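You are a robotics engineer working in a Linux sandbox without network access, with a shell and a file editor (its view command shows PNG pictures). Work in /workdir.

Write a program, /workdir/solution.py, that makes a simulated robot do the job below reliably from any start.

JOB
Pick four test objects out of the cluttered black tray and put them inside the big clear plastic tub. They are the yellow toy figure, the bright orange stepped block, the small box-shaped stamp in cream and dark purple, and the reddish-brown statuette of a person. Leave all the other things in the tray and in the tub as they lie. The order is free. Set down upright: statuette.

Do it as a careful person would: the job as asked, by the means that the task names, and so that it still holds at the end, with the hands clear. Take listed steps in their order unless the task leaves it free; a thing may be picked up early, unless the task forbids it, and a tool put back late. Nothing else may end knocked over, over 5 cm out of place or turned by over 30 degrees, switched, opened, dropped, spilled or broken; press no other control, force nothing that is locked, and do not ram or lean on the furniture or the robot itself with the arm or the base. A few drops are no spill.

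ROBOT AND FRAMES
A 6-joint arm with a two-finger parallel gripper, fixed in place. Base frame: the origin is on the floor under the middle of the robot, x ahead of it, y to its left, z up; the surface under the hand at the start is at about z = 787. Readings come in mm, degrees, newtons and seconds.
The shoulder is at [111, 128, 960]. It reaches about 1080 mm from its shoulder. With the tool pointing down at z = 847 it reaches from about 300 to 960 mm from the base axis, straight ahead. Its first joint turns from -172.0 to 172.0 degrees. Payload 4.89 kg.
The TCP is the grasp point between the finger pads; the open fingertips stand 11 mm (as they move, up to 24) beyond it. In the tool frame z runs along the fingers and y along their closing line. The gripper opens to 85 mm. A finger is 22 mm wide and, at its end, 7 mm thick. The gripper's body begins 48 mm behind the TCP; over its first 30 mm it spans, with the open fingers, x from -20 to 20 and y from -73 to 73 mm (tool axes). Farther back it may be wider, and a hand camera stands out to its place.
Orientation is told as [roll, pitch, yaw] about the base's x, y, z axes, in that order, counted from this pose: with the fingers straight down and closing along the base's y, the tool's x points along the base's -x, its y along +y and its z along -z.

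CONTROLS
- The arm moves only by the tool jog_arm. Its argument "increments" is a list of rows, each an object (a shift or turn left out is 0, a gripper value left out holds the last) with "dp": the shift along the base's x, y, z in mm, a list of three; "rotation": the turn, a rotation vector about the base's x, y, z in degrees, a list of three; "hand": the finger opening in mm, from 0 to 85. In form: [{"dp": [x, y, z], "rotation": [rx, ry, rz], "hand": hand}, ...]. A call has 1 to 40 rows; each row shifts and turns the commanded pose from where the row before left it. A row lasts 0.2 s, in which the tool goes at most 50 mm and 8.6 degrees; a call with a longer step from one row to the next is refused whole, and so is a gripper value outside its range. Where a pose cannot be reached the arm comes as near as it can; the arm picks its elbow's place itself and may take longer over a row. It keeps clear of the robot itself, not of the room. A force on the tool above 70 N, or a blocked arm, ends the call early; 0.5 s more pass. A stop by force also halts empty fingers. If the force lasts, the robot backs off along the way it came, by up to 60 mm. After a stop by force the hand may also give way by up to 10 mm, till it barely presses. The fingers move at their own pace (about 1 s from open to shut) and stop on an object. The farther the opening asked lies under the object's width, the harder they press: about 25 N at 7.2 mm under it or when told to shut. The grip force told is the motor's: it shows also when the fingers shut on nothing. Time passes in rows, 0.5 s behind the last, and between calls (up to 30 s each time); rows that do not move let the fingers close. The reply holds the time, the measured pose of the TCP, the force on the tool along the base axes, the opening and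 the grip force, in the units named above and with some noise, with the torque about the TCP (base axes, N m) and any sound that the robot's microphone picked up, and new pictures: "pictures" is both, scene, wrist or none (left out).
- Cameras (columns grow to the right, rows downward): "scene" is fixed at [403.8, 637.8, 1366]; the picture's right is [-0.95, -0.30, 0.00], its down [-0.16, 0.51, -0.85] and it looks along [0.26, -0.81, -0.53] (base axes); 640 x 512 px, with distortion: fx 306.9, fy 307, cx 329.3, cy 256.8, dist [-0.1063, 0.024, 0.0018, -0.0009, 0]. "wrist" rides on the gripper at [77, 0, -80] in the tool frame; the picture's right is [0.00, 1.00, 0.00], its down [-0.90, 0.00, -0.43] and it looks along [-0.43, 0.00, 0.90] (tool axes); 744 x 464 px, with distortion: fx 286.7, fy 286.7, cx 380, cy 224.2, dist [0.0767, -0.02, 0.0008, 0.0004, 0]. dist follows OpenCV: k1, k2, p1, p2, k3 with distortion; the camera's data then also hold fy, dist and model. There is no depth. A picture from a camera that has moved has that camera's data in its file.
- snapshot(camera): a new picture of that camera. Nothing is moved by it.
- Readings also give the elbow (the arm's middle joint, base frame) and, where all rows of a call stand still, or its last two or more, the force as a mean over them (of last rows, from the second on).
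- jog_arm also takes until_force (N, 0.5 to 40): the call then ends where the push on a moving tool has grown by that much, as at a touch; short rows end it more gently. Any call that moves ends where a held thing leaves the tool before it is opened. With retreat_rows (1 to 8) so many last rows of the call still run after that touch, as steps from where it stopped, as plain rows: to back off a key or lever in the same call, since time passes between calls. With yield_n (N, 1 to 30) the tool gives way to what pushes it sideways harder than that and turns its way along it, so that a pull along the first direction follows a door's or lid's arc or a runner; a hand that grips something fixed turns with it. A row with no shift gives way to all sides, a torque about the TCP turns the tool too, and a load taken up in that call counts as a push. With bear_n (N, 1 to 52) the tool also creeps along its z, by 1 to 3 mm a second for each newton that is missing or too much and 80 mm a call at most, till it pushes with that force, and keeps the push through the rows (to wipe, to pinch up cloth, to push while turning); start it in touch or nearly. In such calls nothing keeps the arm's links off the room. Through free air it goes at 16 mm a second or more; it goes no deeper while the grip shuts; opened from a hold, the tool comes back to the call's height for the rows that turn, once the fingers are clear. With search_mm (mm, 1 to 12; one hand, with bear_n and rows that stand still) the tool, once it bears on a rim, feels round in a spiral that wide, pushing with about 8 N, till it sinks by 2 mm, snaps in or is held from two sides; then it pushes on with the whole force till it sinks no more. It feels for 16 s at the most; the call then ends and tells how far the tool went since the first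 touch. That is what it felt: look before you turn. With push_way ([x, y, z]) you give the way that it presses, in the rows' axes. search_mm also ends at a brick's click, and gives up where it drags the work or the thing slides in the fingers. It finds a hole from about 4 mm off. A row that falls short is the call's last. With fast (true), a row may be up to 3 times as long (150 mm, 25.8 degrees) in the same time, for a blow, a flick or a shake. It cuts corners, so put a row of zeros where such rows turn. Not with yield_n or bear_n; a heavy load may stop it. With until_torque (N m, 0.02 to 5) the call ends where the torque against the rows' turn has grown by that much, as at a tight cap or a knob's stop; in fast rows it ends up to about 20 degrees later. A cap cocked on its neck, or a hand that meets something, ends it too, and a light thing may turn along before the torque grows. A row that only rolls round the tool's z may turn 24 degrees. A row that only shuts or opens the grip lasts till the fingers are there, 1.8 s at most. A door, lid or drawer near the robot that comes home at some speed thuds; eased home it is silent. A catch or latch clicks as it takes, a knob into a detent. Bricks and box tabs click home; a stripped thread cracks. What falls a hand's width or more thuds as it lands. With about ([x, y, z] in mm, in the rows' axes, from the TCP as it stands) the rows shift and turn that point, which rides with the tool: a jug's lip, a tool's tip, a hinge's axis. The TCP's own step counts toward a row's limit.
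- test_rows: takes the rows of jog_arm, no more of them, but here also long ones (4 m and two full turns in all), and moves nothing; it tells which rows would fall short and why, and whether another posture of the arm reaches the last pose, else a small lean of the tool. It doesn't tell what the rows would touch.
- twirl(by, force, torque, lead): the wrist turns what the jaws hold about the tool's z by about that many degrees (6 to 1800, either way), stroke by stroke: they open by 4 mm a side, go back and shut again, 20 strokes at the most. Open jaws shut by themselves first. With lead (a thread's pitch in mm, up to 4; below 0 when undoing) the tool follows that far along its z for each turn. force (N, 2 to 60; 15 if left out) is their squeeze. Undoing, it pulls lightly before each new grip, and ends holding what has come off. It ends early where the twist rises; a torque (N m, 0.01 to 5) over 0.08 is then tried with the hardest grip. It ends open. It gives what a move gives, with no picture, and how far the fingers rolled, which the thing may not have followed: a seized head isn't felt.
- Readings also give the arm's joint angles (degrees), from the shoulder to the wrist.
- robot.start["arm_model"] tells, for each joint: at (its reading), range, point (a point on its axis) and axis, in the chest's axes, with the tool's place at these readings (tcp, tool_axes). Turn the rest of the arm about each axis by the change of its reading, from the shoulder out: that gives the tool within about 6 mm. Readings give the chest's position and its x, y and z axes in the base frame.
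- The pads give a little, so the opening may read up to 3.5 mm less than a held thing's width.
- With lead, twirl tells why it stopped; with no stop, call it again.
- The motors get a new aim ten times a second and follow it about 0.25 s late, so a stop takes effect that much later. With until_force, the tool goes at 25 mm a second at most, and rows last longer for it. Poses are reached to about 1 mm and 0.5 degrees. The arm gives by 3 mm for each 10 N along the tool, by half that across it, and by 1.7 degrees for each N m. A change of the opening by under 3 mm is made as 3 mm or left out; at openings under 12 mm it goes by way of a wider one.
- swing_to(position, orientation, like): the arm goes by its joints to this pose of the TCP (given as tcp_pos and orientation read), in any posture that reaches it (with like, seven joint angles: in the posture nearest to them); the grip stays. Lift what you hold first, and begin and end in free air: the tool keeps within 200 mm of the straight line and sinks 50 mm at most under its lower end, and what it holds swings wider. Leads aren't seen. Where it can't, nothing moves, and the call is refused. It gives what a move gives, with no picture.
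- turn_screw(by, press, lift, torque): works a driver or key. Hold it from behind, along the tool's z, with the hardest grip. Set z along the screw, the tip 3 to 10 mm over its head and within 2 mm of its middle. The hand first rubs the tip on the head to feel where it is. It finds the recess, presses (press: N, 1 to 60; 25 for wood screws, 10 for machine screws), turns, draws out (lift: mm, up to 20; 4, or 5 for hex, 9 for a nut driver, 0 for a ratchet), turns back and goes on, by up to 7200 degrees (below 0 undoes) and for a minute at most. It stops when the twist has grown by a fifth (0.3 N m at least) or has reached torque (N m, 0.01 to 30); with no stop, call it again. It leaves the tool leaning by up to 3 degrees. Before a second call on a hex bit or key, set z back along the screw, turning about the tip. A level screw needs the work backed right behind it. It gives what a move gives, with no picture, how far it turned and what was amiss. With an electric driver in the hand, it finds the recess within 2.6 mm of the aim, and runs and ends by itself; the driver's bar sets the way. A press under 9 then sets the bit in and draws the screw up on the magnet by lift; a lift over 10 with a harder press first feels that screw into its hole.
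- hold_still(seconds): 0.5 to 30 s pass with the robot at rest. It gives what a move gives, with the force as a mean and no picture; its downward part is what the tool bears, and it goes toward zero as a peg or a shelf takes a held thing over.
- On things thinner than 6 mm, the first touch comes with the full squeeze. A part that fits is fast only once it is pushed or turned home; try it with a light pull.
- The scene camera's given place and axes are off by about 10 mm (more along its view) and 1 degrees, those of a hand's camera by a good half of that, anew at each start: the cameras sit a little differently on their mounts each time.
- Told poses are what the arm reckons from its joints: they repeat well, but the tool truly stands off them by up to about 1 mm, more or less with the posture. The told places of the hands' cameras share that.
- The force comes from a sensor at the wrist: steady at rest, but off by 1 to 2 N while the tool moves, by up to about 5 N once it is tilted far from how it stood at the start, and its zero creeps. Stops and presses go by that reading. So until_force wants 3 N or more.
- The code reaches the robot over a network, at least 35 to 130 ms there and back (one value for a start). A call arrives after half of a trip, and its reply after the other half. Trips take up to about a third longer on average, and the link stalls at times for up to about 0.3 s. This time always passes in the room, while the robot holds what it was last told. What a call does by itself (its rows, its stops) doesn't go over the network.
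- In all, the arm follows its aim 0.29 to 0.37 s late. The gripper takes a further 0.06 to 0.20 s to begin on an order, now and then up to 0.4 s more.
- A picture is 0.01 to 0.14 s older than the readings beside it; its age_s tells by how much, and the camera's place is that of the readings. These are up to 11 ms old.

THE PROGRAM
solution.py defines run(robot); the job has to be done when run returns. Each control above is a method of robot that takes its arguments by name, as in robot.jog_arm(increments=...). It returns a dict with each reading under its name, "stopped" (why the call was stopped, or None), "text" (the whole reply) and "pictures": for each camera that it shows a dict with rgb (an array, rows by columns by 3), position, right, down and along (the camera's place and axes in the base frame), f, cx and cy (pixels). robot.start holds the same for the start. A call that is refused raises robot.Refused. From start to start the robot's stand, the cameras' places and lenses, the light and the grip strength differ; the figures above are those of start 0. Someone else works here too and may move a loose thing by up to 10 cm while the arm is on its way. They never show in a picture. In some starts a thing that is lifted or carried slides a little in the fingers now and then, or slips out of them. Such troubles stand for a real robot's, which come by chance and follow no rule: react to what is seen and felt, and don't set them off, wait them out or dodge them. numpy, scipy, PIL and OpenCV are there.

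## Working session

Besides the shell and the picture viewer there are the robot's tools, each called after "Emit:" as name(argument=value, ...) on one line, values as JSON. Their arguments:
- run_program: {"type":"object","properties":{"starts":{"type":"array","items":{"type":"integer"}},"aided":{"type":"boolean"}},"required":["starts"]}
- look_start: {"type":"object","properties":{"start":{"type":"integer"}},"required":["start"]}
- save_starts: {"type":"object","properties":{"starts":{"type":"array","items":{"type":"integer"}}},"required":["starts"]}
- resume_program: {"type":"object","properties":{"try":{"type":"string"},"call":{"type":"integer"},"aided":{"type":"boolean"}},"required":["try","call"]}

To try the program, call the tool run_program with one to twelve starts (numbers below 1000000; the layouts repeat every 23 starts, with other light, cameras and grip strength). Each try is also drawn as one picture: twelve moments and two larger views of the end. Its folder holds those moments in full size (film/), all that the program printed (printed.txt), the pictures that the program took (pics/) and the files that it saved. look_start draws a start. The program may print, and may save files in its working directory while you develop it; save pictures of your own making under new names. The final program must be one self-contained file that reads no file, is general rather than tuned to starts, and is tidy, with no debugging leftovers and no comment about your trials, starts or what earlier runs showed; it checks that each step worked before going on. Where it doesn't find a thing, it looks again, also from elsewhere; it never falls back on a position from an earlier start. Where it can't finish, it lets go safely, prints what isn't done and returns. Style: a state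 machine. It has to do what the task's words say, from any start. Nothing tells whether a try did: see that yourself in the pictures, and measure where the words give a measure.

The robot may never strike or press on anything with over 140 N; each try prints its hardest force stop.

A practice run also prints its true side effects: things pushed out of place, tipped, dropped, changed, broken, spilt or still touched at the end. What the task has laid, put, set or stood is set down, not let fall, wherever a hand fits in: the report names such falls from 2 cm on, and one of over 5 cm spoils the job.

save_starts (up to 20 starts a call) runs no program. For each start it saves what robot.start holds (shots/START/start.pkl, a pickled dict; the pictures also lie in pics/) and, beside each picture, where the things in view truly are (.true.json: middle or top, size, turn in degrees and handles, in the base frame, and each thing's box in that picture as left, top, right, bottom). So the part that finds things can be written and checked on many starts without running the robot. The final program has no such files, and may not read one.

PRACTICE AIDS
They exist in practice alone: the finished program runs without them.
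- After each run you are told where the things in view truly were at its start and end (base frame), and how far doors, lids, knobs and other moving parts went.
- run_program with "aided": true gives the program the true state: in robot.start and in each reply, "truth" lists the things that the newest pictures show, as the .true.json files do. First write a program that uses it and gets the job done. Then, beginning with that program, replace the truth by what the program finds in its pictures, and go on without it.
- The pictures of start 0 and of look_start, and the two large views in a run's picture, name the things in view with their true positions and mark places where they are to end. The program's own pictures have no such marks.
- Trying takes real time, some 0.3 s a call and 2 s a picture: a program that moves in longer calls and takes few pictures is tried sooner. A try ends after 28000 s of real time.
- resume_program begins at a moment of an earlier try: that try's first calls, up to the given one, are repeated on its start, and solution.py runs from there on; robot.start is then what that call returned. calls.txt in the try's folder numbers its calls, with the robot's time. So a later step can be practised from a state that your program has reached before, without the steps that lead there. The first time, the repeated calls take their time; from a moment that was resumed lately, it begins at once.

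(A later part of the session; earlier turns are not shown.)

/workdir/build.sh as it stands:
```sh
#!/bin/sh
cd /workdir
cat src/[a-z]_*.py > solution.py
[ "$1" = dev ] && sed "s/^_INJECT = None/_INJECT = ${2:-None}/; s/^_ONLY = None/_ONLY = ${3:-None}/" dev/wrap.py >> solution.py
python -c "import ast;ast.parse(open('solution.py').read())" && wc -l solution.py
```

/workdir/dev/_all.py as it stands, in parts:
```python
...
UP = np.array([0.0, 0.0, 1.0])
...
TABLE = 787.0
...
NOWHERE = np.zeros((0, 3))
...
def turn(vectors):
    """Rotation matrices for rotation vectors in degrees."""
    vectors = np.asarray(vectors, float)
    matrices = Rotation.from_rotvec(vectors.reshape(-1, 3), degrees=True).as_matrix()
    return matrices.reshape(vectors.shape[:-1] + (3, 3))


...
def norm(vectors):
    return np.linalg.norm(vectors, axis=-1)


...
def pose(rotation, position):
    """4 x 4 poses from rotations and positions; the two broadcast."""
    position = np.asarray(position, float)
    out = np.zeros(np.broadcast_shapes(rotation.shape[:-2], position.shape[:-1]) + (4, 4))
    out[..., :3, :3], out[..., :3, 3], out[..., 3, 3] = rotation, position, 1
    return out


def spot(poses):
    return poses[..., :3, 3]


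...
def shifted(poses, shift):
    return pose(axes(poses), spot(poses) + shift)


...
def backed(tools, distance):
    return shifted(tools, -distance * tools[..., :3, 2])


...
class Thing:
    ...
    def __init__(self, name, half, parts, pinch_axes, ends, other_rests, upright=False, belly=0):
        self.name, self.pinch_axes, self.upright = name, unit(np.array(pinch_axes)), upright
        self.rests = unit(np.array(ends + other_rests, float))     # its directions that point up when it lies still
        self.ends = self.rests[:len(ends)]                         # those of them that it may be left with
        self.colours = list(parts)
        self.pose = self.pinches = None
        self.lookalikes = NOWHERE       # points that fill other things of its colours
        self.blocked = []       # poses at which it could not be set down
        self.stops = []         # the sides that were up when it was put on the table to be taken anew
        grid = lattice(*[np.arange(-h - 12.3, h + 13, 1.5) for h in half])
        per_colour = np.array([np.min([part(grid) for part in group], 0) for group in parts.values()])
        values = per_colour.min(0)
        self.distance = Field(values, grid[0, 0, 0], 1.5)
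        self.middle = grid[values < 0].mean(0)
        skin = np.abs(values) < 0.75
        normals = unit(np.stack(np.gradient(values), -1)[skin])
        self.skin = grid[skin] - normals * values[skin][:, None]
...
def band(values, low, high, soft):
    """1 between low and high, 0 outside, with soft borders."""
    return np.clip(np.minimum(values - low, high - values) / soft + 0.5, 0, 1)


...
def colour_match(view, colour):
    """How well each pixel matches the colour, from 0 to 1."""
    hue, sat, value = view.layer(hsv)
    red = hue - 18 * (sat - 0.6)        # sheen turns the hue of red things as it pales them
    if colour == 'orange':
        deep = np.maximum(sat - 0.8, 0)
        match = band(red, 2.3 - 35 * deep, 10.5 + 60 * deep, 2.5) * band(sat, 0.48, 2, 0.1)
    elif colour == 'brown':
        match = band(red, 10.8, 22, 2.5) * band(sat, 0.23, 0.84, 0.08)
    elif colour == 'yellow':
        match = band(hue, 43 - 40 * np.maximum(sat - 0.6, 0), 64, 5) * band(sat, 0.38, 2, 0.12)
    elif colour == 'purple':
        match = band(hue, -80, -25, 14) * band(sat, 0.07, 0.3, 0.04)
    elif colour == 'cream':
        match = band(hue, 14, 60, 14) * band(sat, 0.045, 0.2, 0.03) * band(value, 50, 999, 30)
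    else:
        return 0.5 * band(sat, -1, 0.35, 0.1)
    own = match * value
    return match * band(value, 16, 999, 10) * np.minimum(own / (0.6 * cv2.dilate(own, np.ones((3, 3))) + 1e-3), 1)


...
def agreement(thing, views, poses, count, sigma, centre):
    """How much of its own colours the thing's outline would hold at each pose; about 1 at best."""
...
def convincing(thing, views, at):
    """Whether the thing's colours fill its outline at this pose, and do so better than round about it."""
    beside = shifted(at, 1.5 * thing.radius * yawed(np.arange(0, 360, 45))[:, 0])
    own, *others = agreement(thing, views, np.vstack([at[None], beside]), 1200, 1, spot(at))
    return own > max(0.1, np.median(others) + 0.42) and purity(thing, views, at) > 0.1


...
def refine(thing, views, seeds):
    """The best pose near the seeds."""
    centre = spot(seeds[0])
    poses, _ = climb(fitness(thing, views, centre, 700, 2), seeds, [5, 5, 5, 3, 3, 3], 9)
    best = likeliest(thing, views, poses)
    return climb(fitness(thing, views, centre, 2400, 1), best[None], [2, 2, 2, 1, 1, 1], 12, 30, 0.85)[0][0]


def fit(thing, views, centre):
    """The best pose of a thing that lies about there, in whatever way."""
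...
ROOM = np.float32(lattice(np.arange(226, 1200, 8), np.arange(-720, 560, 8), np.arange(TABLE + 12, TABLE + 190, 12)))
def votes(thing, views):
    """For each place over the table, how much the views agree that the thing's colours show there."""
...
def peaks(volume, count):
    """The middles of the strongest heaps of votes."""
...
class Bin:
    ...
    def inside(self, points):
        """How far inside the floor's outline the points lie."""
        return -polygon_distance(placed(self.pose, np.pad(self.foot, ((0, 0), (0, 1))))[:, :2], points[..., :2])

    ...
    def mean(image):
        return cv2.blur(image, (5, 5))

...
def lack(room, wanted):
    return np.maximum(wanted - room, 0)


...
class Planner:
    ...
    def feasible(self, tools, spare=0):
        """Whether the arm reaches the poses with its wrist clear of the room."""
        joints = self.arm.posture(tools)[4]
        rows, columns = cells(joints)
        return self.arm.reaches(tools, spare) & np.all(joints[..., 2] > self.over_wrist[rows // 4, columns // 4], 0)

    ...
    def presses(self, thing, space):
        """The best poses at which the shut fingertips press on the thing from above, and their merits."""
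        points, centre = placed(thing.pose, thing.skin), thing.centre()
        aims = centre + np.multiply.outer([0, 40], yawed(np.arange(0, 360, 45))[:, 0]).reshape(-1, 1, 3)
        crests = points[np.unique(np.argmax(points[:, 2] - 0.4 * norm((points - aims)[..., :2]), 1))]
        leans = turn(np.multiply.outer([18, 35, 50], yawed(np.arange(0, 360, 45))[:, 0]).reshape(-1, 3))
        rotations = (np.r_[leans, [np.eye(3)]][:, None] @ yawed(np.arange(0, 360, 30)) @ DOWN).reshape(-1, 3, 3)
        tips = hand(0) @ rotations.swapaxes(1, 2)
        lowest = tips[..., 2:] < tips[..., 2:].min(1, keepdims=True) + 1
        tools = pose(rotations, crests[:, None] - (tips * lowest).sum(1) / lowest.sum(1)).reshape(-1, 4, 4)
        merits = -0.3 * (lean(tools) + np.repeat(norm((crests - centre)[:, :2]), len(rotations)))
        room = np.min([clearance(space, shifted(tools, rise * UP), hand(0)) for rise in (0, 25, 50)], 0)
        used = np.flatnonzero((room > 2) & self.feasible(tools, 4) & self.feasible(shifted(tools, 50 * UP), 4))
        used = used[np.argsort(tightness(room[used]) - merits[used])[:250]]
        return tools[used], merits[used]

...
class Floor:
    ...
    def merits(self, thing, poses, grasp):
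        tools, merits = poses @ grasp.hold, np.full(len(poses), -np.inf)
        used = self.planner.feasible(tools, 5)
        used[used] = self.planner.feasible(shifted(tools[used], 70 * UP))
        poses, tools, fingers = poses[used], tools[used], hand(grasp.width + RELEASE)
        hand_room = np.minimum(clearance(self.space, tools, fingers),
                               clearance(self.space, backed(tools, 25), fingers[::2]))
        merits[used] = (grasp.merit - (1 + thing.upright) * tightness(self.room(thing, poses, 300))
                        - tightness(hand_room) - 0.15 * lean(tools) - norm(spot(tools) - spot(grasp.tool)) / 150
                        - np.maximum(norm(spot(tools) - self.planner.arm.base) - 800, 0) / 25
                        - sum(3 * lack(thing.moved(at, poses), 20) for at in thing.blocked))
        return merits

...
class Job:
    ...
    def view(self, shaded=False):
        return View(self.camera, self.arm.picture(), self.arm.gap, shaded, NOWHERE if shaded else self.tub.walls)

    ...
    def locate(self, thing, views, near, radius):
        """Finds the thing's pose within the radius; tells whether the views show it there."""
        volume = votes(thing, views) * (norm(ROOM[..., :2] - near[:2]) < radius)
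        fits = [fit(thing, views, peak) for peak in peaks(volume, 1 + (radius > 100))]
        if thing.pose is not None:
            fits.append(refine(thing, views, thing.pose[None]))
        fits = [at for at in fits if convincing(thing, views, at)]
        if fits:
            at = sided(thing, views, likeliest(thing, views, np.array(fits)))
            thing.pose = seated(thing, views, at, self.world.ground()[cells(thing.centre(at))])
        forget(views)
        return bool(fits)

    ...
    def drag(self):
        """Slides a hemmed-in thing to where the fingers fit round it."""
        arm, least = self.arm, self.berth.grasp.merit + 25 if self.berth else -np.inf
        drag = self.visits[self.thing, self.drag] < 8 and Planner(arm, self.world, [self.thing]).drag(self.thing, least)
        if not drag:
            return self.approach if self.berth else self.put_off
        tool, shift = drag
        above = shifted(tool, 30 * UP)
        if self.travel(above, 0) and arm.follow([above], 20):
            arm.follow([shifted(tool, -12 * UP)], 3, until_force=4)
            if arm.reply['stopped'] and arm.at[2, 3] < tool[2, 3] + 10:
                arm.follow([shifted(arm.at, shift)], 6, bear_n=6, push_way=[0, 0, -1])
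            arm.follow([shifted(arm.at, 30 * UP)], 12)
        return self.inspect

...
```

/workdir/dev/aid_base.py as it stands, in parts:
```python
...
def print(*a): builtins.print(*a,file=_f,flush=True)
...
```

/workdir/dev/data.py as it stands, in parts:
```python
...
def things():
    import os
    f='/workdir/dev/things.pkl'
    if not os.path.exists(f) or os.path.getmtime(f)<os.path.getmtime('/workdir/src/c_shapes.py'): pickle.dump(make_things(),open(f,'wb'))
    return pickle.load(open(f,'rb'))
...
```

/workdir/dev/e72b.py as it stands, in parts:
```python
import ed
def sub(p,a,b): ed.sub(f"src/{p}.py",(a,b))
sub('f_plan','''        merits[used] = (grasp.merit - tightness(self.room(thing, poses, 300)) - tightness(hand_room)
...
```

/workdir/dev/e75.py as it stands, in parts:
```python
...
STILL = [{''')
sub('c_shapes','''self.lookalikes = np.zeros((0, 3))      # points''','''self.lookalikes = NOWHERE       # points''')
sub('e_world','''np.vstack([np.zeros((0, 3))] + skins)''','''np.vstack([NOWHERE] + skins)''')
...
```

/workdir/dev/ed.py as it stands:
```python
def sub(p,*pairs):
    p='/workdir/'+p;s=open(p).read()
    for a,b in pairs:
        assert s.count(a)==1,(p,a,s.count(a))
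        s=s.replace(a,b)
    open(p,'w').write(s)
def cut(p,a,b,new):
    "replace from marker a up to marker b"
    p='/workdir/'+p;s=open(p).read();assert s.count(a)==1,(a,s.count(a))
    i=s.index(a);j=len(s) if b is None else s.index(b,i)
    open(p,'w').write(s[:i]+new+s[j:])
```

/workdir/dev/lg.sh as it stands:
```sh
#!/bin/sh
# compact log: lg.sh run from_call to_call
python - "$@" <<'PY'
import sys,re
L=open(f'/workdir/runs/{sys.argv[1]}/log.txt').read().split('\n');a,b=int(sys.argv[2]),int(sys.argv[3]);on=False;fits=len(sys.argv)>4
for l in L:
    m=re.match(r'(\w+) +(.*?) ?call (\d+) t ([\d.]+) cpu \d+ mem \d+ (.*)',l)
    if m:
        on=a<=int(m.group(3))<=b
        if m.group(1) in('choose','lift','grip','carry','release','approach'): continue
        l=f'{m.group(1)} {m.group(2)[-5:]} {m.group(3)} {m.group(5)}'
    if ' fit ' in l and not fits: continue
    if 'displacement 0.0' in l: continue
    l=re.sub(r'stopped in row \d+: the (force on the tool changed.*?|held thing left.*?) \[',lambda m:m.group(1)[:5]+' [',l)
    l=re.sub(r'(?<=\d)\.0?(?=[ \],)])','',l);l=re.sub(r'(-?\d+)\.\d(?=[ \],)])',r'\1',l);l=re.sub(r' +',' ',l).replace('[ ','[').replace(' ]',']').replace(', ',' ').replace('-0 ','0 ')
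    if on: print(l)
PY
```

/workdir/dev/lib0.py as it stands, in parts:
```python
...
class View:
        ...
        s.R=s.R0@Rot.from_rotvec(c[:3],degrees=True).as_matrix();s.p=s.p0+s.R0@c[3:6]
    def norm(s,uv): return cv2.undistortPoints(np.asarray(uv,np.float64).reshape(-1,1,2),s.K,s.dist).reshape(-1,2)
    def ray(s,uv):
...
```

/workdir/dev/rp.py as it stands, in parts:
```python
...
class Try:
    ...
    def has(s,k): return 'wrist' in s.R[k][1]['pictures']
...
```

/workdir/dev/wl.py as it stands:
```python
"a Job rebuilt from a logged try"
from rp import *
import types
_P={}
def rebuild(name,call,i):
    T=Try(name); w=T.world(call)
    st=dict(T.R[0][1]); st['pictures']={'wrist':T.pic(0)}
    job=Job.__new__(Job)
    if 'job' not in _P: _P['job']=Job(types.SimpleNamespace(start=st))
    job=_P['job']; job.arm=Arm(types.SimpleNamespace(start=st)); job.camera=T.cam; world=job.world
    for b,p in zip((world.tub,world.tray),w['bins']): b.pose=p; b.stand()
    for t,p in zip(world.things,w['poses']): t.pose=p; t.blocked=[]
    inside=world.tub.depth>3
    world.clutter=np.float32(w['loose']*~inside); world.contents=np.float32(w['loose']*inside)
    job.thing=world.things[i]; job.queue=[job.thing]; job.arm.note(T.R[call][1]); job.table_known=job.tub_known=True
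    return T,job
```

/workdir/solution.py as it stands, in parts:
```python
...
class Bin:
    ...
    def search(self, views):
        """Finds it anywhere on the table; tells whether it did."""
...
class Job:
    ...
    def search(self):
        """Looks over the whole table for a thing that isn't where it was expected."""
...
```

```bash
cd /workdir/dev; cat > t82c.py <<'E'
from wl import *
import sys
th=things()[2]
def err(at,tr): return np.round(spot(at)-tr).astype(int)
for name in sys.argv[1:]:
    T=Try(name);st=None;seen=set()
    for l in T.log:
        m=re.match(r'(\w+) +(.*?) ?call (\d+) t ',l)
        if m: st=(m.group(1),m.group(2)[-5:],int(m.group(3)));continue
        m=re.match(r' +located (\w+) ple stamp (\[.*?\]|False) true (.*)',l)
        if m and st[1]=='stamp' and st[0] in('inspect','verify','recover') and m.group(3)!='None':
            c=np.array(eval(m.group(3))[0]);key=tuple(c//8)
            if key in seen and not (name=='031_start82' and st[2] in(228,232)): continue
            seen.add(key)
            _,job=rebuild(name,st[2],2);t=job.thing;t.pose=None
            V=[T.view(k) for k in range(7,14) if T.has(k)]
            job.camera=T.cam
            it=votes(t,V)*(job.tub.inside(ROOM)>0)*(ROOM[...,2]<TABLE+job.tub.top/2) if not setattr(t,'lookalikes',NOWHERE) else 0
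            t.lookalikes=ROOM[it>max(.06,.3*it.max())]
            V=[T.view(k) for k in [k for k in range(st[2]+1,st[2]+9) if k<len(T.R) and T.has(k)][:4]]
            for v in V: v.veil=job.tub.walls
            ok=job.locate(t,V,c,220 if st[0]!='verify' else 100)
            print(name[:3]+name[9:],st[0][:3],st[2],c.astype(int),len(t.lookalikes),ok and (err(t.pose,c),round(agreement(t,V,t.pose[None],1200,1,c)[0],2)),flush=True)
E
R1="031_start82 031_start83 028_start75 028_start72"; R2="031_start81 031_start78 031_start79 028_start71 028_start73 028_start76 026_start64 026_start68"
run(){ timeout 280 python t82c.py $R1 > $1a.txt 2>&1 & sleep 3; timeout 280 python t82c.py $R2 > $1b.txt 2>&1; wait; cat $1a.txt $1b.txt | sed 's/array//g; s/np.float64//; s/[(),]//g; s/  */ /g' > $1.txt; }
run old
cat > e82.py <<'E'
import ed
def sub(p,a,b): ed.sub(f"src/{p}.py",(a,b))
sub('d_find','''        match = band(hue, -80, -25, 14) * band(sat, 0.07, 0.3, 0.04)
''','''        dim = band(value, -99, 40, 20)
        match = band(hue, -80, -25 + 60 * dim * np.maximum(sat - 0.12, 0), 14) * band(sat, 0.07, 0.3 + dim / 7, 0.04)
''')
sub('f_plan','''self.planner.feasible(shifted(tools[used], 70 * UP))''','''self.planner.feasible(shifted(backed(tools[used], 45), 50 * UP))''')
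sub('f_plan','''norm((crests - centre)[:, :2]), len(rotations)))
''','''norm((crests - centre)[:, :2]), len(rotations)))
        merits -= sum(lack(norm(spot(tools) - place), 25) for place in thing.pressed)
''')
sub('c_shapes','''        self.stops = []  ''','''        self.pressed = []       # the places from which it was dragged
        self.stops = []  ''')
sub('g_job','''        above = shifted(tool, 30 * UP)
''','''        self.thing.pressed.append(spot(tool))
        above = shifted(tool, 30 * UP)
''')
E
python e82.py; run new; cut -d' ' -f7- new.txt | paste -d'|' old.txt -
```

```text
03182 ins 88 [691 4 821] 0 [ 1 -1 0] 0.53|0 [ 1 -1 0] 0.53
03182 ins 96 [696 55 821] 0 [ 1 -1 0] 0.49|0 [ 1 -1 0] 0.49
03182 rec 111 [ 647 -184 808] 0 [ 1 -1 0] 0.31|808] 0 [ 1 -1 0] 0.31
03182 ins 183 [ 646 -186 808] 0 [ 0 -2 0] 0.41|808] 0 [ 0 -1 0] 0.41
03182 ins 193 [ 665 -186 808] 0 [ 0 -2 0] 0.37|808] 0 [ 0 -2 0] 0.37
03182 ins 215 [ 651 -395 823] 0 False|823] 0 [-2 0 0] 0.21
03182 ins 228 [ 651 -395 823] 0 False|823] 0 False
03182 ins 232 [ 651 -395 823] 0 False|823] 0 False
03183 ins 62 [691 4 821] 0 [0 1 0] 0.5|0 [0 1 0] 0.5
03183 rec 77 [ 652 -302 808] 0 [-1 2 0] 0.37|808] 0 [-1 2 0] 0.37
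02875 ins 76 [741 4 821] 0 [0 0 0] 0.51|0 [0 0 0] 0.51
02875 rec 106 [747 57 821] 0 [0 1 0] 0.41|0 [0 0 0] 0.41
02875 rec 132 [703 -97 817] 0 [1 0 0] 0.11|0 [1 0 0] 0.12
02872 ins 145 [741 4 821] 0 [1 0 0] 0.51|0 [ 1 -1 0] 0.51
02872 ver 163 [ 717 -189 808] 0 [1 0 0] 0.38|808] 0 [1 0 0] 0.38
03181 ins 60 [691 -46 821] 0 [1 1 0] 0.53|0 [1 1 0] 0.53
03181 rec 72 [684 -47 821] 0 [1 1 0] 0.51|0 [1 1 0] 0.51
03181 ver 95 [ 654 -378 809] 0 [ 1 2 -1] 0.39|809] 0 [ 1 2 -1] 0.39
03178 ins 79 [741 4 821] 0 [0 0 0] 0.54|0 [0 0 0] 0.54
03178 ver 97 [ 825 -435 808] 0 [-1 -1 0] 0.5|808] 0 [-1 -1 0] 0.5
03179 ins 88 [689 -45 821] 0 [1 1 0] 0.55|0 [1 1 0] 0.55
03179 ver 107 [ 749 -485 808] 0 [1 0 0] 0.49|808] 0 [1 0 0] 0.49
02871 ins 80 [691 4 821] 0 [-1 0 0] 0.48|0 [-1 0 0] 0.48
02871 ins 88 [677 30 821] 0 [-1 0 0] 0.48|0 [-1 0 0] 0.49
02871 rec 103 [ 517 -174 805] 0 [-1 0 0] 0.52|805] 0 [-1 0 0] 0.52
02871 ver 135 [ 976 -408 808] 0 [-2 0 0] 0.54|808] 0 [-2 0 0] 0.54
02873 ins 178 [691 -46 821] 0 [2 0 0] 0.5|0 [2 0 0] 0.5
02873 ver 197 [ 652 -383 808] 0 [2 0 0] 0.36|808] 0 [2 0 0] 0.36
02876 ins 111 [691 -46 821] 0 [ 1 -1 0] 0.53|0 [ 1 -1 0] 0.53
02876 ver 129 [ 654 -376 809] 0 [ 1 0 -1] 0.38|809] 0 [ 1 0 -1] 0.38
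02664 ins 73 [692 2 821] 0 [ 1 -1 0] 0.57|0 [ 1 -1 0] 0.57
02664 ver 91 [ 797 -436 808] 0 [ 1 -2 0] 0.49|808] 0 [ 1 -2 0] 0.49
02668 ins 59 [691 4 821] 0 [1 0 0] 0.53|0 [1 0 0] 0.53
02668 ins 74 [ 800 -437 808] 0 [2 0 0] 0.5|808] 0 [2 1 0] 0.5
02668 ver 100 [ 811 -425 808] 0 [1 0 0] 0.53|808] 0 [1 0 0] 0.54
```

```bash
cd /workdir/dev; cat > e82b.py <<'E'
import ed
def sub(p,a,b): ed.sub(f"src/{p}.py",(a,b))
sub('g_job','''        fits = [fit(thing, views, peak) for peak in peaks(volume, 1 + (radius > 100))]
        if thing.pose is not None:
            fits.append(refine(thing, views, thing.pose[None]))
        fits = [at for at in fits if convincing(thing, views, at)]
''','''        fits = [] if thing.pose is None else [refine(thing, views, thing.pose[None])]
        for k, peak in enumerate(peaks(volume, 5)):
            if k <= (radius > 100) or not any(convincing(thing, views, at) for at in fits):
                fits.append(fit(thing, views, peak))
        fits = [at for at in fits if convincing(thing, views, at)]
''')
E
python e82b.py; cat > t82d.py <<'E'
from wl import *
name='031_start82';T=Try(name);c=np.array([651,-395,823.])
for call in [int(m.group(1)) for l in T.log if (m:=re.match(r'inspect .*stamp call (\d+)',l)) and int(m.group(1))>=215]:
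    _,job=rebuild(name,call,2);t=job.thing;t.pose=None
    ks=[k for k in range(call+1,call+9) if T.has(k)][:4]
    V=[T.view(k) for k in ks]
    if norm(np.mean([spot(v.eye) for v in V],0)[:2]-c[:2])>200: continue
    for v in V: v.veil=job.tub.walls
    g=np.mean([spot(v.eye) for v in V],0)+(20,0,-220)
    pk=peaks(votes(t,V)*(norm(ROOM[...,:2]-g[:2])<220),5)
    ok=job.locate(t,V,g,220)
    at=refine(t,V,pose(turn([-17.62,-88.98,-19.37]),c)[None])
    print(call,g.round(),[list(map(int,p[:2])) for p in pk],ok and vec(t.pose).round(),'| true own',agreement(t,V,at[None],1200,1,c).round(2),convincing(t,V,at),flush=True)
E
python t82d.py
```

```text
215 [ 719. -473.  783.] [[698, -328], [655, -396], [612, -376], [719, -410], [677, -275]] [ 114.  -24.  114.  649. -395.  823.] | true own [0.23] True
228 [ 678. -325.  859.] [[692, -324], [674, -278], [655, -390], [721, -396], [647, -329]] False | true own [0.12] False
232 [ 649. -408.  828.] [[692, -318], [677, -277], [724, -397], [653, -392], [701, -448]] False | true own [0.08] False
236 [ 630. -279.  937.] [[690, -321], [673, -279], [656, -371], [721, -399], [647, -405]] False | true own [0.11] False
246 [ 675. -342.  849.] [[693, -321], [653, -389], [676, -275], [725, -401], [639, -336]] [ -18.  -88.  -17.  651. -396.  828.] | true own [0.17] True
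250 [ 691. -292.  826.] [[680, -286], [690, -335], [660, -377], [646, -410], [722, -400]] [ -18.  -89.  -18.  651. -397.  823.] | true own [0.17] True
254 [ 665. -399.  941.] [[693, -323], [675, -277], [720, -397], [664, -367], [638, -602]] False | true own [0.02] False
263 [ 669. -338.  854.] [[692, -322], [675, -278], [656, -392], [670, -364], [723, -399]] False | true own [0.11] False
267 [ 709. -325.  826.] [[650, -397], [690, -324], [674, -277], [704, -395], [636, -322]] [ -18.  -89.  -18.  651. -397.  823.] | true own [0.18] True
271 [ 653. -406.  831.] [[693, -320], [676, -277], [722, -396], [654, -390], [650, -599]] False | true own [0.1] False
281 [ 646. -400.  826.] [[693, -321], [679, -276], [730, -400], [671, -370], [663, -460]] False | true own [0.03] False
285 [ 681. -333.  861.] [[651, -391], [692, -322], [675, -276], [639, -333], [725, -400]] [ -18.  -89.  -18.  651. -397.  823.] | true own [0.17] True
289 [ 628. -280.  942.] [[690, -319], [673, -279], [655, -368], [719, -396], [650, -402]] False | true own [0.11] False
299 [ 675. -342.  848.] [[652, -391], [693, -321], [676, -275], [726, -401], [640, -336]] [ -18.  -89.  -18.  651. -397.  823.] | true own [0.17] True
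303 [ 686. -286.  826.] [[680, -287], [674, -359], [648, -411], [707, -325], [721, -400]] [ -19.  -89.  -19.  650. -397.  823.] | true own [0.18] True
```

```bash
cd /workdir; ./build.sh dev "(0,0,1.0,0)" "[2]"
```

```text
2051 solution.py
```

Emit:
run_program(starts=[84,85,86,87,88,89,90], aided=true)

```text
start 84: the program ran to its end; ended at 503 s after 133 calls; force stops 0; side effects: none; picture: runs/032_start84/film.png
truly, at the start (base frame, mm): toy figure middle [718.0, 135.0, 824.0], turned -93.0 degrees; printed step block middle [697.0, 55.0, 840.0], turned -94.0 degrees; self-inking stamp middle [691.0, 4.0, 821.0], turned 89.0 degrees; printed statuette middle [883.0, 294.0, 846.0], turned -90.0 degrees
truly, at the end (base frame, mm): toy figure middle [719.0, 141.0, 824.0], turned -88.0 degrees; printed step block middle [729.0, 64.0, 840.0], turned -85.0 degrees; self-inking stamp middle [662.0, -298.0, 820.0], turned -82.0 degrees; printed statuette middle [883.0, 294.0, 846.0], turned -90.0 degrees; round tape measure middle [768.0, 91.0, 815.0], turned -90.0 degrees; pipe connector middle [830.0, -20.0, 828.0], turned -92.0 degrees; wall hook pack middle [839.0, 47.0, 821.0], turned -119.0 degrees; picking tray middle [850.0, 141.0, 831.0], turned -90.0 degrees; dish brush middle [831.0, 202.0, 841.0], turned -71.0 degrees; magnet pack middle [803.0, 204.0, 809.0], turned -70.0 degrees
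truly, parts that move: stamp grip slides from 0 (shut) to 11 (open) mm: -0 at the start, -0 to -0 on the way, -0 at the end
Not done: the orange stepped block does not lie properly in the tub.
Not done: the yellow toy figure does not lie properly in the tub.
Not done: the reddish-brown statuette does not lie properly in the tub.
surv insp insp insp DROP reco insp insp insp insp insp insp set_ veri revi fini

start 85: the program ran to its end; ended at 500 s after 136 calls; force stops 0; side effects: none; picture: runs/032_start85/film.png
truly, at the start (base frame, mm): toy figure middle [718.0, 136.0, 824.0], turned -93.0 degrees; printed step block middle [697.0, 55.0, 840.0], turned -94.0 degrees; self-inking stamp middle [691.0, 4.0, 821.0], turned 89.0 degrees; printed statuette middle [883.0, 294.0, 846.0], turned -90.0 degrees
truly, at the end (base frame, mm): toy figure middle [718.0, 136.0, 824.0], turned -93.0 degrees; printed step block middle [708.0, 54.0, 840.0], turned -93.0 degrees; self-inking stamp middle [684.0, -383.0, 816.0], turned 4.0 degrees; printed statuette middle [883.0, 294.0, 846.0], turned -90.0 degrees; round tape measure middle [768.0, 91.0, 815.0], turned -90.0 degrees; pipe connector middle [817.0, -20.0, 828.0], turned -90.0 degrees; wall hook pack middle [823.0, 48.0, 821.0], turned -115.0 degrees; picking tray middle [850.0, 141.0, 831.0], turned -90.0 degrees; dish brush middle [831.0, 202.0, 841.0], turned -71.0 degrees; magnet pack middle [803.0, 204.0, 809.0], turned -70.0 degrees
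truly, parts that move: stamp grip slides from 0 (shut) to 11 (open) mm: -0 at the start, -0 to -0 on the way, -0 at the end
Not done: the orange stepped block does not lie properly in the tub.
Not done: the yellow toy figure does not lie properly in the tub.
Not done: the reddish-brown statuette does not lie properly in the tub.
surv insp insp insp insp insp DROP reco insp insp insp set_ set_ veri revi fini

start 86: the program ran to its end; ended at 730 s after 160 calls; force stops 0; side effects: none; picture: runs/032_start86/film.png
truly, at the start (base frame, mm): toy figure middle [718.0, 136.0, 824.0], turned -93.0 degrees; printed step block middle [697.0, 55.0, 840.0], turned -94.0 degrees; self-inking stamp middle [691.0, 4.0, 821.0], turned 89.0 degrees; printed statuette middle [883.0, 294.0, 846.0], turned -90.0 degrees
truly, at the end (base frame, mm): toy figure middle [718.0, 136.0, 824.0], turned -93.0 degrees; printed step block middle [704.0, 61.0, 840.0], turned -96.0 degrees; self-inking stamp middle [672.0, -286.0, 817.0], turned 167.0 degrees; printed statuette middle [883.0, 294.0, 846.0], turned -90.0 degrees; round tape measure middle [768.0, 91.0, 815.0], turned -90.0 degrees; pipe connector middle [817.0, -20.0, 828.0], turned -90.0 degrees; wall hook pack middle [821.0, 49.0, 821.0], turned -119.0 degrees; picking tray middle [849.0, 141.0, 831.0], turned -90.0 degrees; dish brush middle [831.0, 202.0, 841.0], turned -71.0 degrees; magnet pack middle [803.0, 204.0, 809.0], turned -70.0 degrees
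truly, parts that move: stamp grip slides from 0 (shut) to 11 (open) mm: -0 at the start, -0 to -0 on the way, -0 at the end
Not done: the orange stepped block does not lie properly in the tub.
Not done: the yellow toy figure does not lie properly in the tub.
Not done: the cream and purple stamp lies in the tub, but could not be set down anew.
Not done: the reddish-brown statuette does not lie properly in the tub.
surv insp insp insp insp reco insp reco insp insp insp DROP reco insp drag put_o insp drag put_o insp drag put_o insp drag put_o insp drag put_o give revi fini

start 87: the program ran to its end; ended at 620 s after 160 calls; force stops 0; side effects: none; picture: runs/032_start87/film.png
truly, at the start (base frame, mm): toy figure middle [718.0, 136.0, 824.0], turned -93.0 degrees; printed step block middle [697.0, 55.0, 840.0], turned -94.0 degrees; self-inking stamp middle [691.0, 4.0, 821.0], turned 89.0 degrees; printed statuette middle [883.0, 294.0, 846.0], turned -90.0 degrees
truly, at the end (base frame, mm): toy figure middle [718.0, 136.0, 824.0], turned -93.0 degrees; printed step block middle [706.0, 26.0, 840.0], turned -91.0 degrees; self-inking stamp middle [666.0, -354.0, 820.0], turned -171.0 degrees; printed statuette middle [883.0, 294.0, 846.0], turned -90.0 degrees; round tape measure middle [768.0, 91.0, 815.0], turned -90.0 degrees; pipe connector middle [817.0, -20.0, 828.0], turned -91.0 degrees; wall hook pack middle [822.0, 47.0, 821.0], turned -114.0 degrees; picking tray middle [849.0, 141.0, 831.0], turned -90.0 degrees; dish brush middle [831.0, 202.0, 841.0], turned -71.0 degrees; magnet pack middle [803.0, 204.0, 809.0], turned -70.0 degrees
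truly, parts that move: stamp grip slides from 0 (shut) to 11 (open) mm: -0 at the start, -0 to -0 on the way, -0 at the end
Not done: the orange stepped block does not lie properly in the tub.
Not done: the yellow toy figure does not lie properly in the tub.
Not done: the reddish-brown statuette does not lie properly in the tub.
surv insp insp insp insp insp insp insp DROP reco insp insp insp insp insp set_ veri revi fini

start 88: the program ran to its end; ended at 468 s after 125 calls; force stops 0; side effects: none; picture: runs/032_start88/film.png
truly, at the start (base frame, mm): toy figure middle [718.0, 135.0, 824.0], turned -93.0 degrees; printed step block middle [697.0, 55.0, 840.0], turned -94.0 degrees; self-inking stamp middle [691.0, 4.0, 821.0], turned 89.0 degrees; printed statuette middle [883.0, 294.0, 846.0], turned -90.0 degrees
truly, at the end (base frame, mm): toy figure middle [719.0, 139.0, 824.0], turned -90.0 degrees; printed step block middle [722.0, 62.0, 840.0], turned -106.0 degrees; self-inking stamp middle [689.0, -412.0, 808.0], turned 128.0 degrees; printed statuette middle [883.0, 294.0, 846.0], turned -90.0 degrees; round tape measure middle [768.0, 91.0, 815.0], turned -90.0 degrees; pipe connector middle [826.0, -20.0, 828.0], turned -92.0 degrees; wall hook pack middle [829.0, 46.0, 821.0], turned -112.0 degrees; picking tray middle [849.0, 141.0, 831.0], turned -90.0 degrees; dish brush middle [831.0, 202.0, 841.0], turned -71.0 degrees; magnet pack middle [803.0, 204.0, 809.0], turned -70.0 degrees
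truly, parts that move: stamp grip slides from 0 (shut) to 11 (open) mm: -0 at the start, -0 to -0 on the way, -0 at the end
Not done: the orange stepped block does not lie properly in the tub.
Not done: the yellow toy figure does not lie properly in the tub.
Not done: the reddish-brown statuette does not lie properly in the tub.
surv insp insp insp insp insp DROP reco insp insp insp set_ veri revi fini

start 89: the program ran to its end; ended at 848 s after 211 calls; force stops 0; side effects: none; picture: runs/032_start89/film.png
truly, at the start (base frame, mm): toy figure middle [718.0, 136.0, 824.0], turned -93.0 degrees; printed step block middle [697.0, 55.0, 840.0], turned -94.0 degrees; self-inking stamp middle [691.0, 4.0, 821.0], turned 89.0 degrees; printed statuette middle [883.0, 294.0, 846.0], turned -90.0 degrees
truly, at the end (base frame, mm): toy figure middle [718.0, 136.0, 824.0], turned -93.0 degrees; printed step block middle [707.0, 54.0, 840.0], turned -92.0 degrees; self-inking stamp middle [687.0, -425.0, 808.0], turned -146.0 degrees; printed statuette middle [883.0, 294.0, 846.0], turned -90.0 degrees; round tape measure middle [768.0, 91.0, 815.0], turned -90.0 degrees; pipe connector middle [817.0, -20.0, 828.0], turned -90.0 degrees; wall hook pack middle [822.0, 48.0, 821.0], turned -116.0 degrees; picking tray middle [850.0, 141.0, 831.0], turned -90.0 degrees; dish brush middle [831.0, 202.0, 841.0], turned -71.0 degrees; magnet pack middle [803.0, 204.0, 809.0], turned -70.0 degrees
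truly, parts that move: stamp grip slides from 0 (shut) to 11 (open) mm: -0 at the start, -0 to -0 on the way, -0 at the end
Not done: the orange stepped block does not lie properly in the tub.
Not done: the yellow toy figure does not lie properly in the tub.
Not done: the reddish-brown statuette does not lie properly in the tub.
surv insp insp insp insp insp insp insp insp insp DROP reco insp drag insp insp insp set_ set_ DROP reco insp set_ veri revi fini

start 90: the program ran to its end; ended at 557 s after 108 calls; force stops 0; side effects: none; picture: runs/032_start90/film.png
truly, at the start (base frame, mm): toy figure middle [718.0, 135.0, 824.0], turned -93.0 degrees; printed step block middle [697.0, 55.0, 840.0], turned -94.0 degrees; self-inking stamp middle [691.0, 4.0, 821.0], turned 89.0 degrees; printed statuette middle [883.0, 294.0, 846.0], turned -90.0 degrees
truly, at the end (base frame, mm): toy figure middle [718.0, 135.0, 824.0], turned -93.0 degrees; printed step block middle [703.0, 54.0, 840.0], turned -94.0 degrees; self-inking stamp middle [666.0, -241.0, 819.0], turned 176.0 degrees; printed statuette middle [883.0, 294.0, 846.0], turned -90.0 degrees; round tape measure middle [768.0, 91.0, 815.0], turned -90.0 degrees; pipe connector middle [817.0, -20.0, 828.0], turned -90.0 degrees; wall hook pack middle [821.0, 49.0, 821.0], turned -119.0 degrees; stamp grip middle [666.0, -255.0, 817.0], slid to -0.0 (shut 0.0, open 11.0); picking tray middle [850.0, 141.0, 831.0], turned -90.0 degrees; dish brush middle [831.0, 202.0, 841.0], turned -71.0 degrees; magnet pack middle [803.0, 204.0, 809.0], turned -70.0 degrees
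truly, parts that move: stamp grip slides from 0 (shut) to 11 (open) mm: -0 at the start, -0 to -0 on the way, -0 at the end
Not done: the orange stepped block does not lie properly in the tub.
Not done: the yellow toy figure does not lie properly in the tub.
Not done: the cream and purple stamp lies in the tub, but could not be set down anew.
Not done: the reddish-brown statuette does not lie properly in the tub.
surv insp insp insp insp DROP reco insp drag put_o insp drag put_o insp drag put_o insp drag put_o insp drag put_o give revi fini
```

```bash
cd /workdir; grep -n "_ONLY" dev/wrap.py | cut -c1-200; dev/lg.sh 032_start84 13 48 | cut -c1-135 | head -32; echo; dev/lg.sh 032_start90 45 80 | cut -c1-120 | tail -8;  dev/lg.sh 032_start86 100 135 | cut -c1-120 | tail -6
```

```text
10:_ONLY = None
42:        if name == 'survey' and _ONLY: self.queue = [self.world.things[k] for k in _ONLY]
inspect stamp 13 [792 -180 1002 1 5 -10] gap 85.1
 located True ple stamp [690 4 821 0 0 0] true ([691 4 821] 89 92)
plan stamp 17 [692 -20 968 0 0 -160] gap 85.1
 grasp -14 [698 5 848 0 0 1] hold [7 0 26 0 180 0] w 60 o 70 berth -17 [660 -372 835 0 0 -172] room [11] [13]
 stop 20 force [697 5 893] [0 0 0] gap 70.3
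inspect stamp 21 [698 5 903 0 0 1] gap 70.3
 located True ple stamp [691 4 821 0 0 0] true ([691 4 821] 89 92)
plan stamp 26 [744 -53 966 0 0 100] gap 85.1
 grasp -17 [684 5 850 0 -15 0] hold [-7 0 29 0 165 0] w 60 o 70 berth -22 [673 -372 837 -1 15 -177] room [11] [11]
 stop 29 force [682 4 855] [0 0 0] gap 70.3
inspect stamp 30 [670 5 903 0 -15 0] gap 70.3
 located True ple stamp [690 4 821 0 0 -0] true ([691 4 821] 89 92)
plan stamp 35 [684 -68 967 0 0 50] gap 85.1
 grasp -19 [674 5 848 0 0 -0] hold [-17 0 26 0 180 0] w 60 o 70 berth -22 [684 -369 835 0 0 -170] room [11] [11]
aim stamp 41 [673 5 974 0 0 -1] gap 60.1
 grasp -19 [673 5 974 0 0 -1] hold [-18 0 26 0 179 0] w 60 o 70 berth -22 [685 -369 834 0 1 -173] room [9] [11]
 held [691 5 947 0 0 -0] true ([692 4 947] 89 92)
 THUD
 stop 43 PRACTICE DROP [646 -97 1000] [0 0 -0] gap 0.0
aim stamp 44 [646 -97 1021 0 0 -47] gap 0.0
 grasp -19 [673 5 974 0 0 -1] hold [-18 0 26 0 179 0] w 60 o 70 berth -22 [685 -369 834 0 1 -173] room [9] [11]
 held [659 -110 1014 0 1 -46] true ([694 17 833] 46 90)
recover stamp 45 [646 -97 1041 0 0 -47] gap 0.0
 located True ple stamp [694 18 833 -89 5 -5] true ([694 17 833] 46 90)

 located True ple stamp [665 -241 820 22 -15 -91] true ([666 -241 819] 176 96)
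plan stamp 63 [669 -264 974 0 0 -140] gap 85.2
drag stamp 70 [787 -183 1011 1 5 -10] gap 85.2
 drag -> put_off 19s
put_off stamp 70 [787 -183 1011 1 5 -10] gap 85.2
inspect stamp 70 [787 -183 1011 1 5 -10] gap 85.2
 located True ple stamp [665 -241 820 21 -15 -91] true ([666 -241 819] 176 96)
plan stamp 74 [649 -327 969 0 0 50] gap 85.2
plan stamp 126 [702 -361 966 0 0 70] gap 84.6
drag stamp 133 [799 -187 1004 2 5 -10] gap 84.6
 drag -> put_off 19s
put_off stamp 133 [799 -187 1004 2 5 -10] gap 84.6
inspect stamp 133 [799 -187 1004 2 5 -10] gap 84.6
 located True ple stamp [671 -285 817 17 -18 -99] true ([672 -286 817] 167 95)
```

```bash
cd /workdir; ./build.sh; awk 'length>120{print FILENAME": "FNR": "length}' solution.py; python -m pyflakes solution.py 2>&1 | head; python - <<'E'
import ast,re,collections
s=open('/workdir/solution.py').read();t=ast.parse(s)
words=collections.Counter(re.findall(r'[A-Za-z_]\w*',s))
for n in ast.walk(t):
    if isinstance(n,(ast.FunctionDef,ast.ClassDef)) and words[n.name]<2: print('unused',n.name)
    if isinstance(n,ast.Name) and isinstance(n.ctx,ast.Store) and words[n.id]<2: print('unused',n.id)
    if isinstance(n,ast.Attribute) and isinstance(n.ctx,ast.Store) and words[n.attr]<2: print('unused attr',n.attr)
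print([l.strip() for l in s.split('\n') if re.search(r'\b(open\(|pickle|truth|trial|debug|TODO|start \d|practice)',l,re.I)])
print([l.strip() for l in s.split('\n') if 'print(' in l])
E
grep -n "self.pose = self.pinches" -A5 solution.py; grep -n "def locate" -A16 solution.py; grep -n "def reaches" -A7 solution.py
```

```text
1957 solution.py
python3.13: No module named pyflakes
['def climb(score, seeds, reach, rounds, trials=24, shrink=0.8):', 'steps = random.standard_normal((trials // 2, len(reach))) @ reach * shrink ** k', 'blend = nudged(poses, steps[order[:, :max(3, trials // 6)]].mean(1))']
['print(f\'The step "{state.__name__}" failed: {fault}\')', "print(f'Not done: the {thing.name} ' + ('lies in the tub, but could not be set down anew.'", "print('The tub and the tray were not both found.')"]
472:        self.pose = self.pinches = None
473-        self.lookalikes = NOWHERE       # points that fill other things of its colours
474-        self.blocked = []       # poses at which it could not be set down
475-        self.pressed = []       # the places from which it was dragged
476-        self.stops = []         # the sides that were up when it was put on the table to be taken anew
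477-        grid = lattice(*[np.arange(-h - 12.3, h + 13, 1.5) for h in half])
1603:    def locate(self, thing, views, near, radius):
1604-        """Finds the thing's pose within the radius; tells whether the views show it there."""
1605-        volume = votes(thing, views) * (norm(ROOM[..., :2] - near[:2]) < radius)
1606-        fits = [] if thing.pose is None else [refine(thing, views, thing.pose[None])]
1607-        for k, peak in enumerate(peaks(volume, 5)):
1608-            if k <= (radius > 100) or not any(convincing(thing, views, at) for at in fits):
1609-                fits.append(fit(thing, views, peak))
1610-        fits = [at for at in fits if convincing(thing, views, at)]
1611-        if fits:
1612-            at = sided(thing, views, likeliest(thing, views, np.array(fits)))
1613-            thing.pose = seated(thing, views, at, self.world.ground()[cells(thing.centre(at))])
1614-        forget(views)
1615-        return bool(fits)
1616-
1617-    def in_order(self, thing):
1618-        """Whether the thing is inside the tub, with a proper side up."""
1619-        points = placed(thing.pose, thing.points)
161:    def reaches(self, poses, spare=0):
162-        _, last, stretch, bend, joints = self.posture(poses)
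163-        return ((np.abs(last) < 168 - spare / 4) & (np.abs(bend - 90) < 58)
164-                & (stretch < sum(self.links) - 17 - spare) & (stretch > 170 + 3 * lean(poses) + spare)
165-                & (norm((spot(poses) - self.base)[..., :2]) > 220 + 2 * lean(poses))
166-                & (poses[..., 0, 3] > self.base[0] + 180 + 2.5 * lean(poses)) & (joints[..., 2].min(0) > TABLE + 95))
167-
168-    def coordinates(self, at):
```

```bash
cd /workdir; sed -i 's/\btrials\b/samples/g' src/d_find.py; python - <<'E'
import sys; sys.path.insert(0,'dev')
import ed
ed.sub('src/c_shapes.py',('''        self.blocked = []       # poses at which it could not be set down
        self.pressed = []       # the places from which it was dragged
        self.stops = []         # the sides that were up when it was put on the table to be taken anew
''','''        self.blocked = []               # poses at which it could not be set down
        self.pressed = []               # the places from which it was dragged
        self.stops = []                 # the sides that were up when it was put on the table to be taken anew
'''))
E
./build.sh; awk 'length>120' solution.py; cp solution.py dev/final_v3.py; md5sum solution.py
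```

```text
1957 solution.py
2446d4662591c9722e6c5fd53190919f  solution.py
```

Emit:
run_program(starts=[1008,1009,1010,1011,1012,1013,1014])

```text
start 1008: the program ran to its end; ended at 449 s after 115 calls; force stops 0; side effects: none; picture: runs/033_start1008/film.png
truly, at the start (base frame, mm): toy figure middle [718.0, 135.0, 824.0], turned -93.0 degrees; printed step block middle [697.0, 55.0, 840.0], turned -94.0 degrees; self-inking stamp middle [691.0, 4.0, 821.0], turned 89.0 degrees; printed statuette middle [883.0, 294.0, 846.0], turned -90.0 degrees
truly, at the end (base frame, mm): toy figure middle [892.0, -428.0, 811.0], turned 70.0 degrees; printed step block middle [663.0, -362.0, 829.0], turned 73.0 degrees; self-inking stamp middle [692.0, -432.0, 808.0], turned -12.0 degrees; printed statuette middle [761.0, -441.0, 834.0], turned 78.0 degrees; round tape measure middle [768.0, 91.0, 815.0], turned -90.0 degrees; pipe connector middle [817.0, -20.0, 828.0], turned -90.0 degrees; wall hook pack middle [820.0, 49.0, 821.0], turned -119.0 degrees; picking tray middle [850.0, 141.0, 831.0], turned -90.0 degrees; dish brush middle [831.0, 202.0, 841.0], turned -71.0 degrees; magnet pack middle [803.0, 204.0, 809.0], turned -70.0 degrees
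truly, parts that move: stamp grip slides from 0 (shut) to 11 (open) mm: -0 at the start, -0 to -0 on the way, -0 at the end

start 1009: the program ran to its end; ended at 444 s after 115 calls; force stops 0; side effects: none; picture: runs/033_start1009/film.png
truly, at the start (base frame, mm): toy figure middle [718.0, 136.0, 824.0], turned -93.0 degrees; printed step block middle [697.0, 55.0, 840.0], turned -94.0 degrees; self-inking stamp middle [691.0, 4.0, 821.0], turned 89.0 degrees; printed statuette middle [883.0, 294.0, 846.0], turned -90.0 degrees
truly, at the end (base frame, mm): toy figure middle [680.0, -424.0, 812.0], turned 65.0 degrees; printed step block middle [657.0, -345.0, 829.0], turned 72.0 degrees; self-inking stamp middle [815.0, -424.0, 808.0], turned -48.0 degrees; printed statuette middle [662.0, -184.0, 834.0], turned -170.0 degrees; round tape measure middle [768.0, 91.0, 815.0], turned -90.0 degrees; pipe connector middle [817.0, -20.0, 828.0], turned -90.0 degrees; wall hook pack middle [820.0, 49.0, 821.0], turned -119.0 degrees; picking tray middle [849.0, 141.0, 831.0], turned -90.0 degrees; dish brush middle [831.0, 202.0, 841.0], turned -71.0 degrees; magnet pack middle [803.0, 204.0, 809.0], turned -70.0 degrees
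truly, parts that move: stamp grip slides from 0 (shut) to 11 (open) mm: -0 at the start, -0 to -0 on the way, -0 at the end

start 1010: the program ran to its end; ended at 466 s after 117 calls; force stops 0; side effects: none; picture: runs/033_start1010/film.png
truly, at the start (base frame, mm): toy figure middle [718.0, 135.0, 824.0], turned -93.0 degrees; printed step block middle [697.0, 55.0, 840.0], turned -94.0 degrees; self-inking stamp middle [691.0, 4.0, 821.0], turned 89.0 degrees; printed statuette middle [883.0, 294.0, 846.0], turned -90.0 degrees
truly, at the end (base frame, mm): toy figure middle [920.0, -431.0, 811.0], turned -84.0 degrees; printed step block middle [663.0, -358.0, 828.0], turned 63.0 degrees; self-inking stamp middle [780.0, -437.0, 808.0], turned 118.0 degrees; printed statuette middle [670.0, -427.0, 834.0], turned -24.0 degrees; round tape measure middle [768.0, 91.0, 815.0], turned -90.0 degrees; pipe connector middle [817.0, -20.0, 828.0], turned -90.0 degrees; wall hook pack middle [820.0, 49.0, 821.0], turned -119.0 degrees; picking tray middle [850.0, 141.0, 831.0], turned -90.0 degrees; dish brush middle [831.0, 202.0, 841.0], turned -71.0 degrees; magnet pack middle [803.0, 204.0, 809.0], turned -70.0 degrees
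truly, parts that move: stamp grip slides from 0 (shut) to 11 (open) mm: -0 at the start, -0 to -0 on the way, -0 at the end

start 1011: the program ran to its end; ended at 450 s after 114 calls; force stops 0; side effects: none; picture: runs/033_start1011/film.png
truly, at the start (base frame, mm): toy figure middle [718.0, 135.0, 824.0], turned -93.0 degrees; printed step block middle [697.0, 55.0, 840.0], turned -94.0 degrees; self-inking stamp middle [691.0, 4.0, 821.0], turned 89.0 degrees; printed statuette middle [883.0, 294.0, 846.0], turned -90.0 degrees; teether pack middle [782.0, -285.0, 835.0], turned -68.0 degrees
truly, at the end (base frame, mm): toy figure middle [678.0, -431.0, 811.0], turned 127.0 degrees; printed step block middle [663.0, -294.0, 828.0], turned -130.0 degrees; self-inking stamp middle [810.0, -423.0, 808.0], turned -2.0 degrees; printed statuette middle [887.0, -410.0, 834.0], turned 179.0 degrees; round tape measure middle [768.0, 91.0, 815.0], turned -90.0 degrees; pipe connector middle [817.0, -20.0, 828.0], turned -90.0 degrees; wall hook pack middle [820.0, 49.0, 821.0], turned -119.0 degrees; picking tray middle [850.0, 141.0, 831.0], turned -90.0 degrees; dish brush middle [831.0, 202.0, 841.0], turned -71.0 degrees; magnet pack middle [803.0, 204.0, 809.0], turned -70.0 degrees
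truly, parts that move: stamp grip slides from 0 (shut) to 11 (open) mm: -0 at the start, -0 to -0 on the way, -0 at the end

start 1012: the program ran to its end; ended at 679 s after 176 calls; force stops 0; side effects: none; picture: runs/033_start1012/film.png
truly, at the start (base frame, mm): toy figure middle [768.0, 136.0, 824.0], turned -93.0 degrees; printed step block middle [747.0, 55.0, 840.0], turned -94.0 degrees; self-inking stamp middle [741.0, 4.0, 821.0], turned 89.0 degrees; printed statuette middle [933.0, 294.0, 846.0], turned -90.0 degrees
truly, at the end (base frame, mm): toy figure middle [718.0, -405.0, 814.0], turned 150.0 degrees; printed step block middle [720.0, -189.0, 828.0], turned 103.0 degrees; self-inking stamp middle [816.0, -430.0, 808.0], turned 24.0 degrees; printed statuette middle [892.0, -427.0, 834.0], turned 112.0 degrees; round tape measure middle [818.0, 91.0, 815.0], turned -90.0 degrees; pipe connector middle [867.0, -20.0, 828.0], turned -90.0 degrees; wall hook pack middle [870.0, 49.0, 821.0], turned -119.0 degrees
truly, parts that move: stamp grip slides from 0 (shut) to 11 (open) mm: -0 at the start, -0 to -0 on the way, -0 at the end

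start 1013: the program ran to its end; ended at 454 s after 117 calls; force stops 0; side effects: none; picture: runs/033_start1013/film.png
truly, at the start (base frame, mm): toy figure middle [718.0, 86.0, 824.0], turned -93.0 degrees; printed step block middle [697.0, 5.0, 840.0], turned -94.0 degrees; self-inking stamp middle [691.0, -46.0, 821.0], turned 89.0 degrees; printed statuette middle [883.0, 244.0, 846.0], turned -90.0 degrees
truly, at the end (base frame, mm): toy figure middle [900.0, -483.0, 811.0], turned -98.0 degrees; printed step block middle [664.0, -408.0, 830.0], turned 73.0 degrees; self-inking stamp middle [687.0, -488.0, 808.0], turned -179.0 degrees; printed statuette middle [757.0, -486.0, 834.0], turned 95.0 degrees; round tape measure middle [768.0, 41.0, 815.0], turned -90.0 degrees; wall hook pack middle [820.0, -1.0, 821.0], turned -119.0 degrees; pipe connector middle [817.0, -70.0, 828.0], turned -90.0 degrees; dish brush middle [831.0, 152.0, 841.0], turned -71.0 degrees; magnet pack middle [803.0, 154.0, 809.0], turned -70.0 degrees; picking tray middle [849.0, 91.0, 831.0], turned -90.0 degrees
truly, parts that move: stamp grip slides from 0 (shut) to 11 (open) mm: -0 at the start, -0 to -0 on the way, -0 at the end

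start 1014: the program ran to its end; ended at 455 s after 116 calls; force stops 0; side effects: none; picture: runs/033_start1014/film.png
truly, at the start (base frame, mm): toy figure middle [718.0, 135.0, 824.0], turned -93.0 degrees; printed step block middle [697.0, 55.0, 840.0], turned -94.0 degrees; self-inking stamp middle [691.0, 4.0, 821.0], turned 89.0 degrees; printed statuette middle [883.0, 294.0, 846.0], turned -90.0 degrees; stamp grip middle [706.0, 3.0, 820.0], slid to -0.0 (shut 0.0, open 11.0)
truly, at the end (base frame, mm): toy figure middle [675.0, -430.0, 811.0], turned 132.0 degrees; printed step block middle [664.0, -301.0, 828.0], turned -135.0 degrees; self-inking stamp middle [790.0, -431.0, 808.0], turned -25.0 degrees; printed statuette middle [880.0, -422.0, 834.0], turned 158.0 degrees; round tape measure middle [768.0, 91.0, 815.0], turned -90.0 degrees; pipe connector middle [817.0, -20.0, 828.0], turned -90.0 degrees; wall hook pack middle [820.0, 49.0, 821.0], turned -119.0 degrees; picking tray middle [850.0, 141.0, 831.0], turned -90.0 degrees; dish brush middle [831.0, 202.0, 841.0], turned -71.0 degrees; magnet pack middle [803.0, 204.0, 809.0], turned -70.0 degrees
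truly, parts that move: stamp grip slides from 0 (shut) to 11 (open) mm: -0 at the start, -0 to -0 on the way, -0 at the end
```

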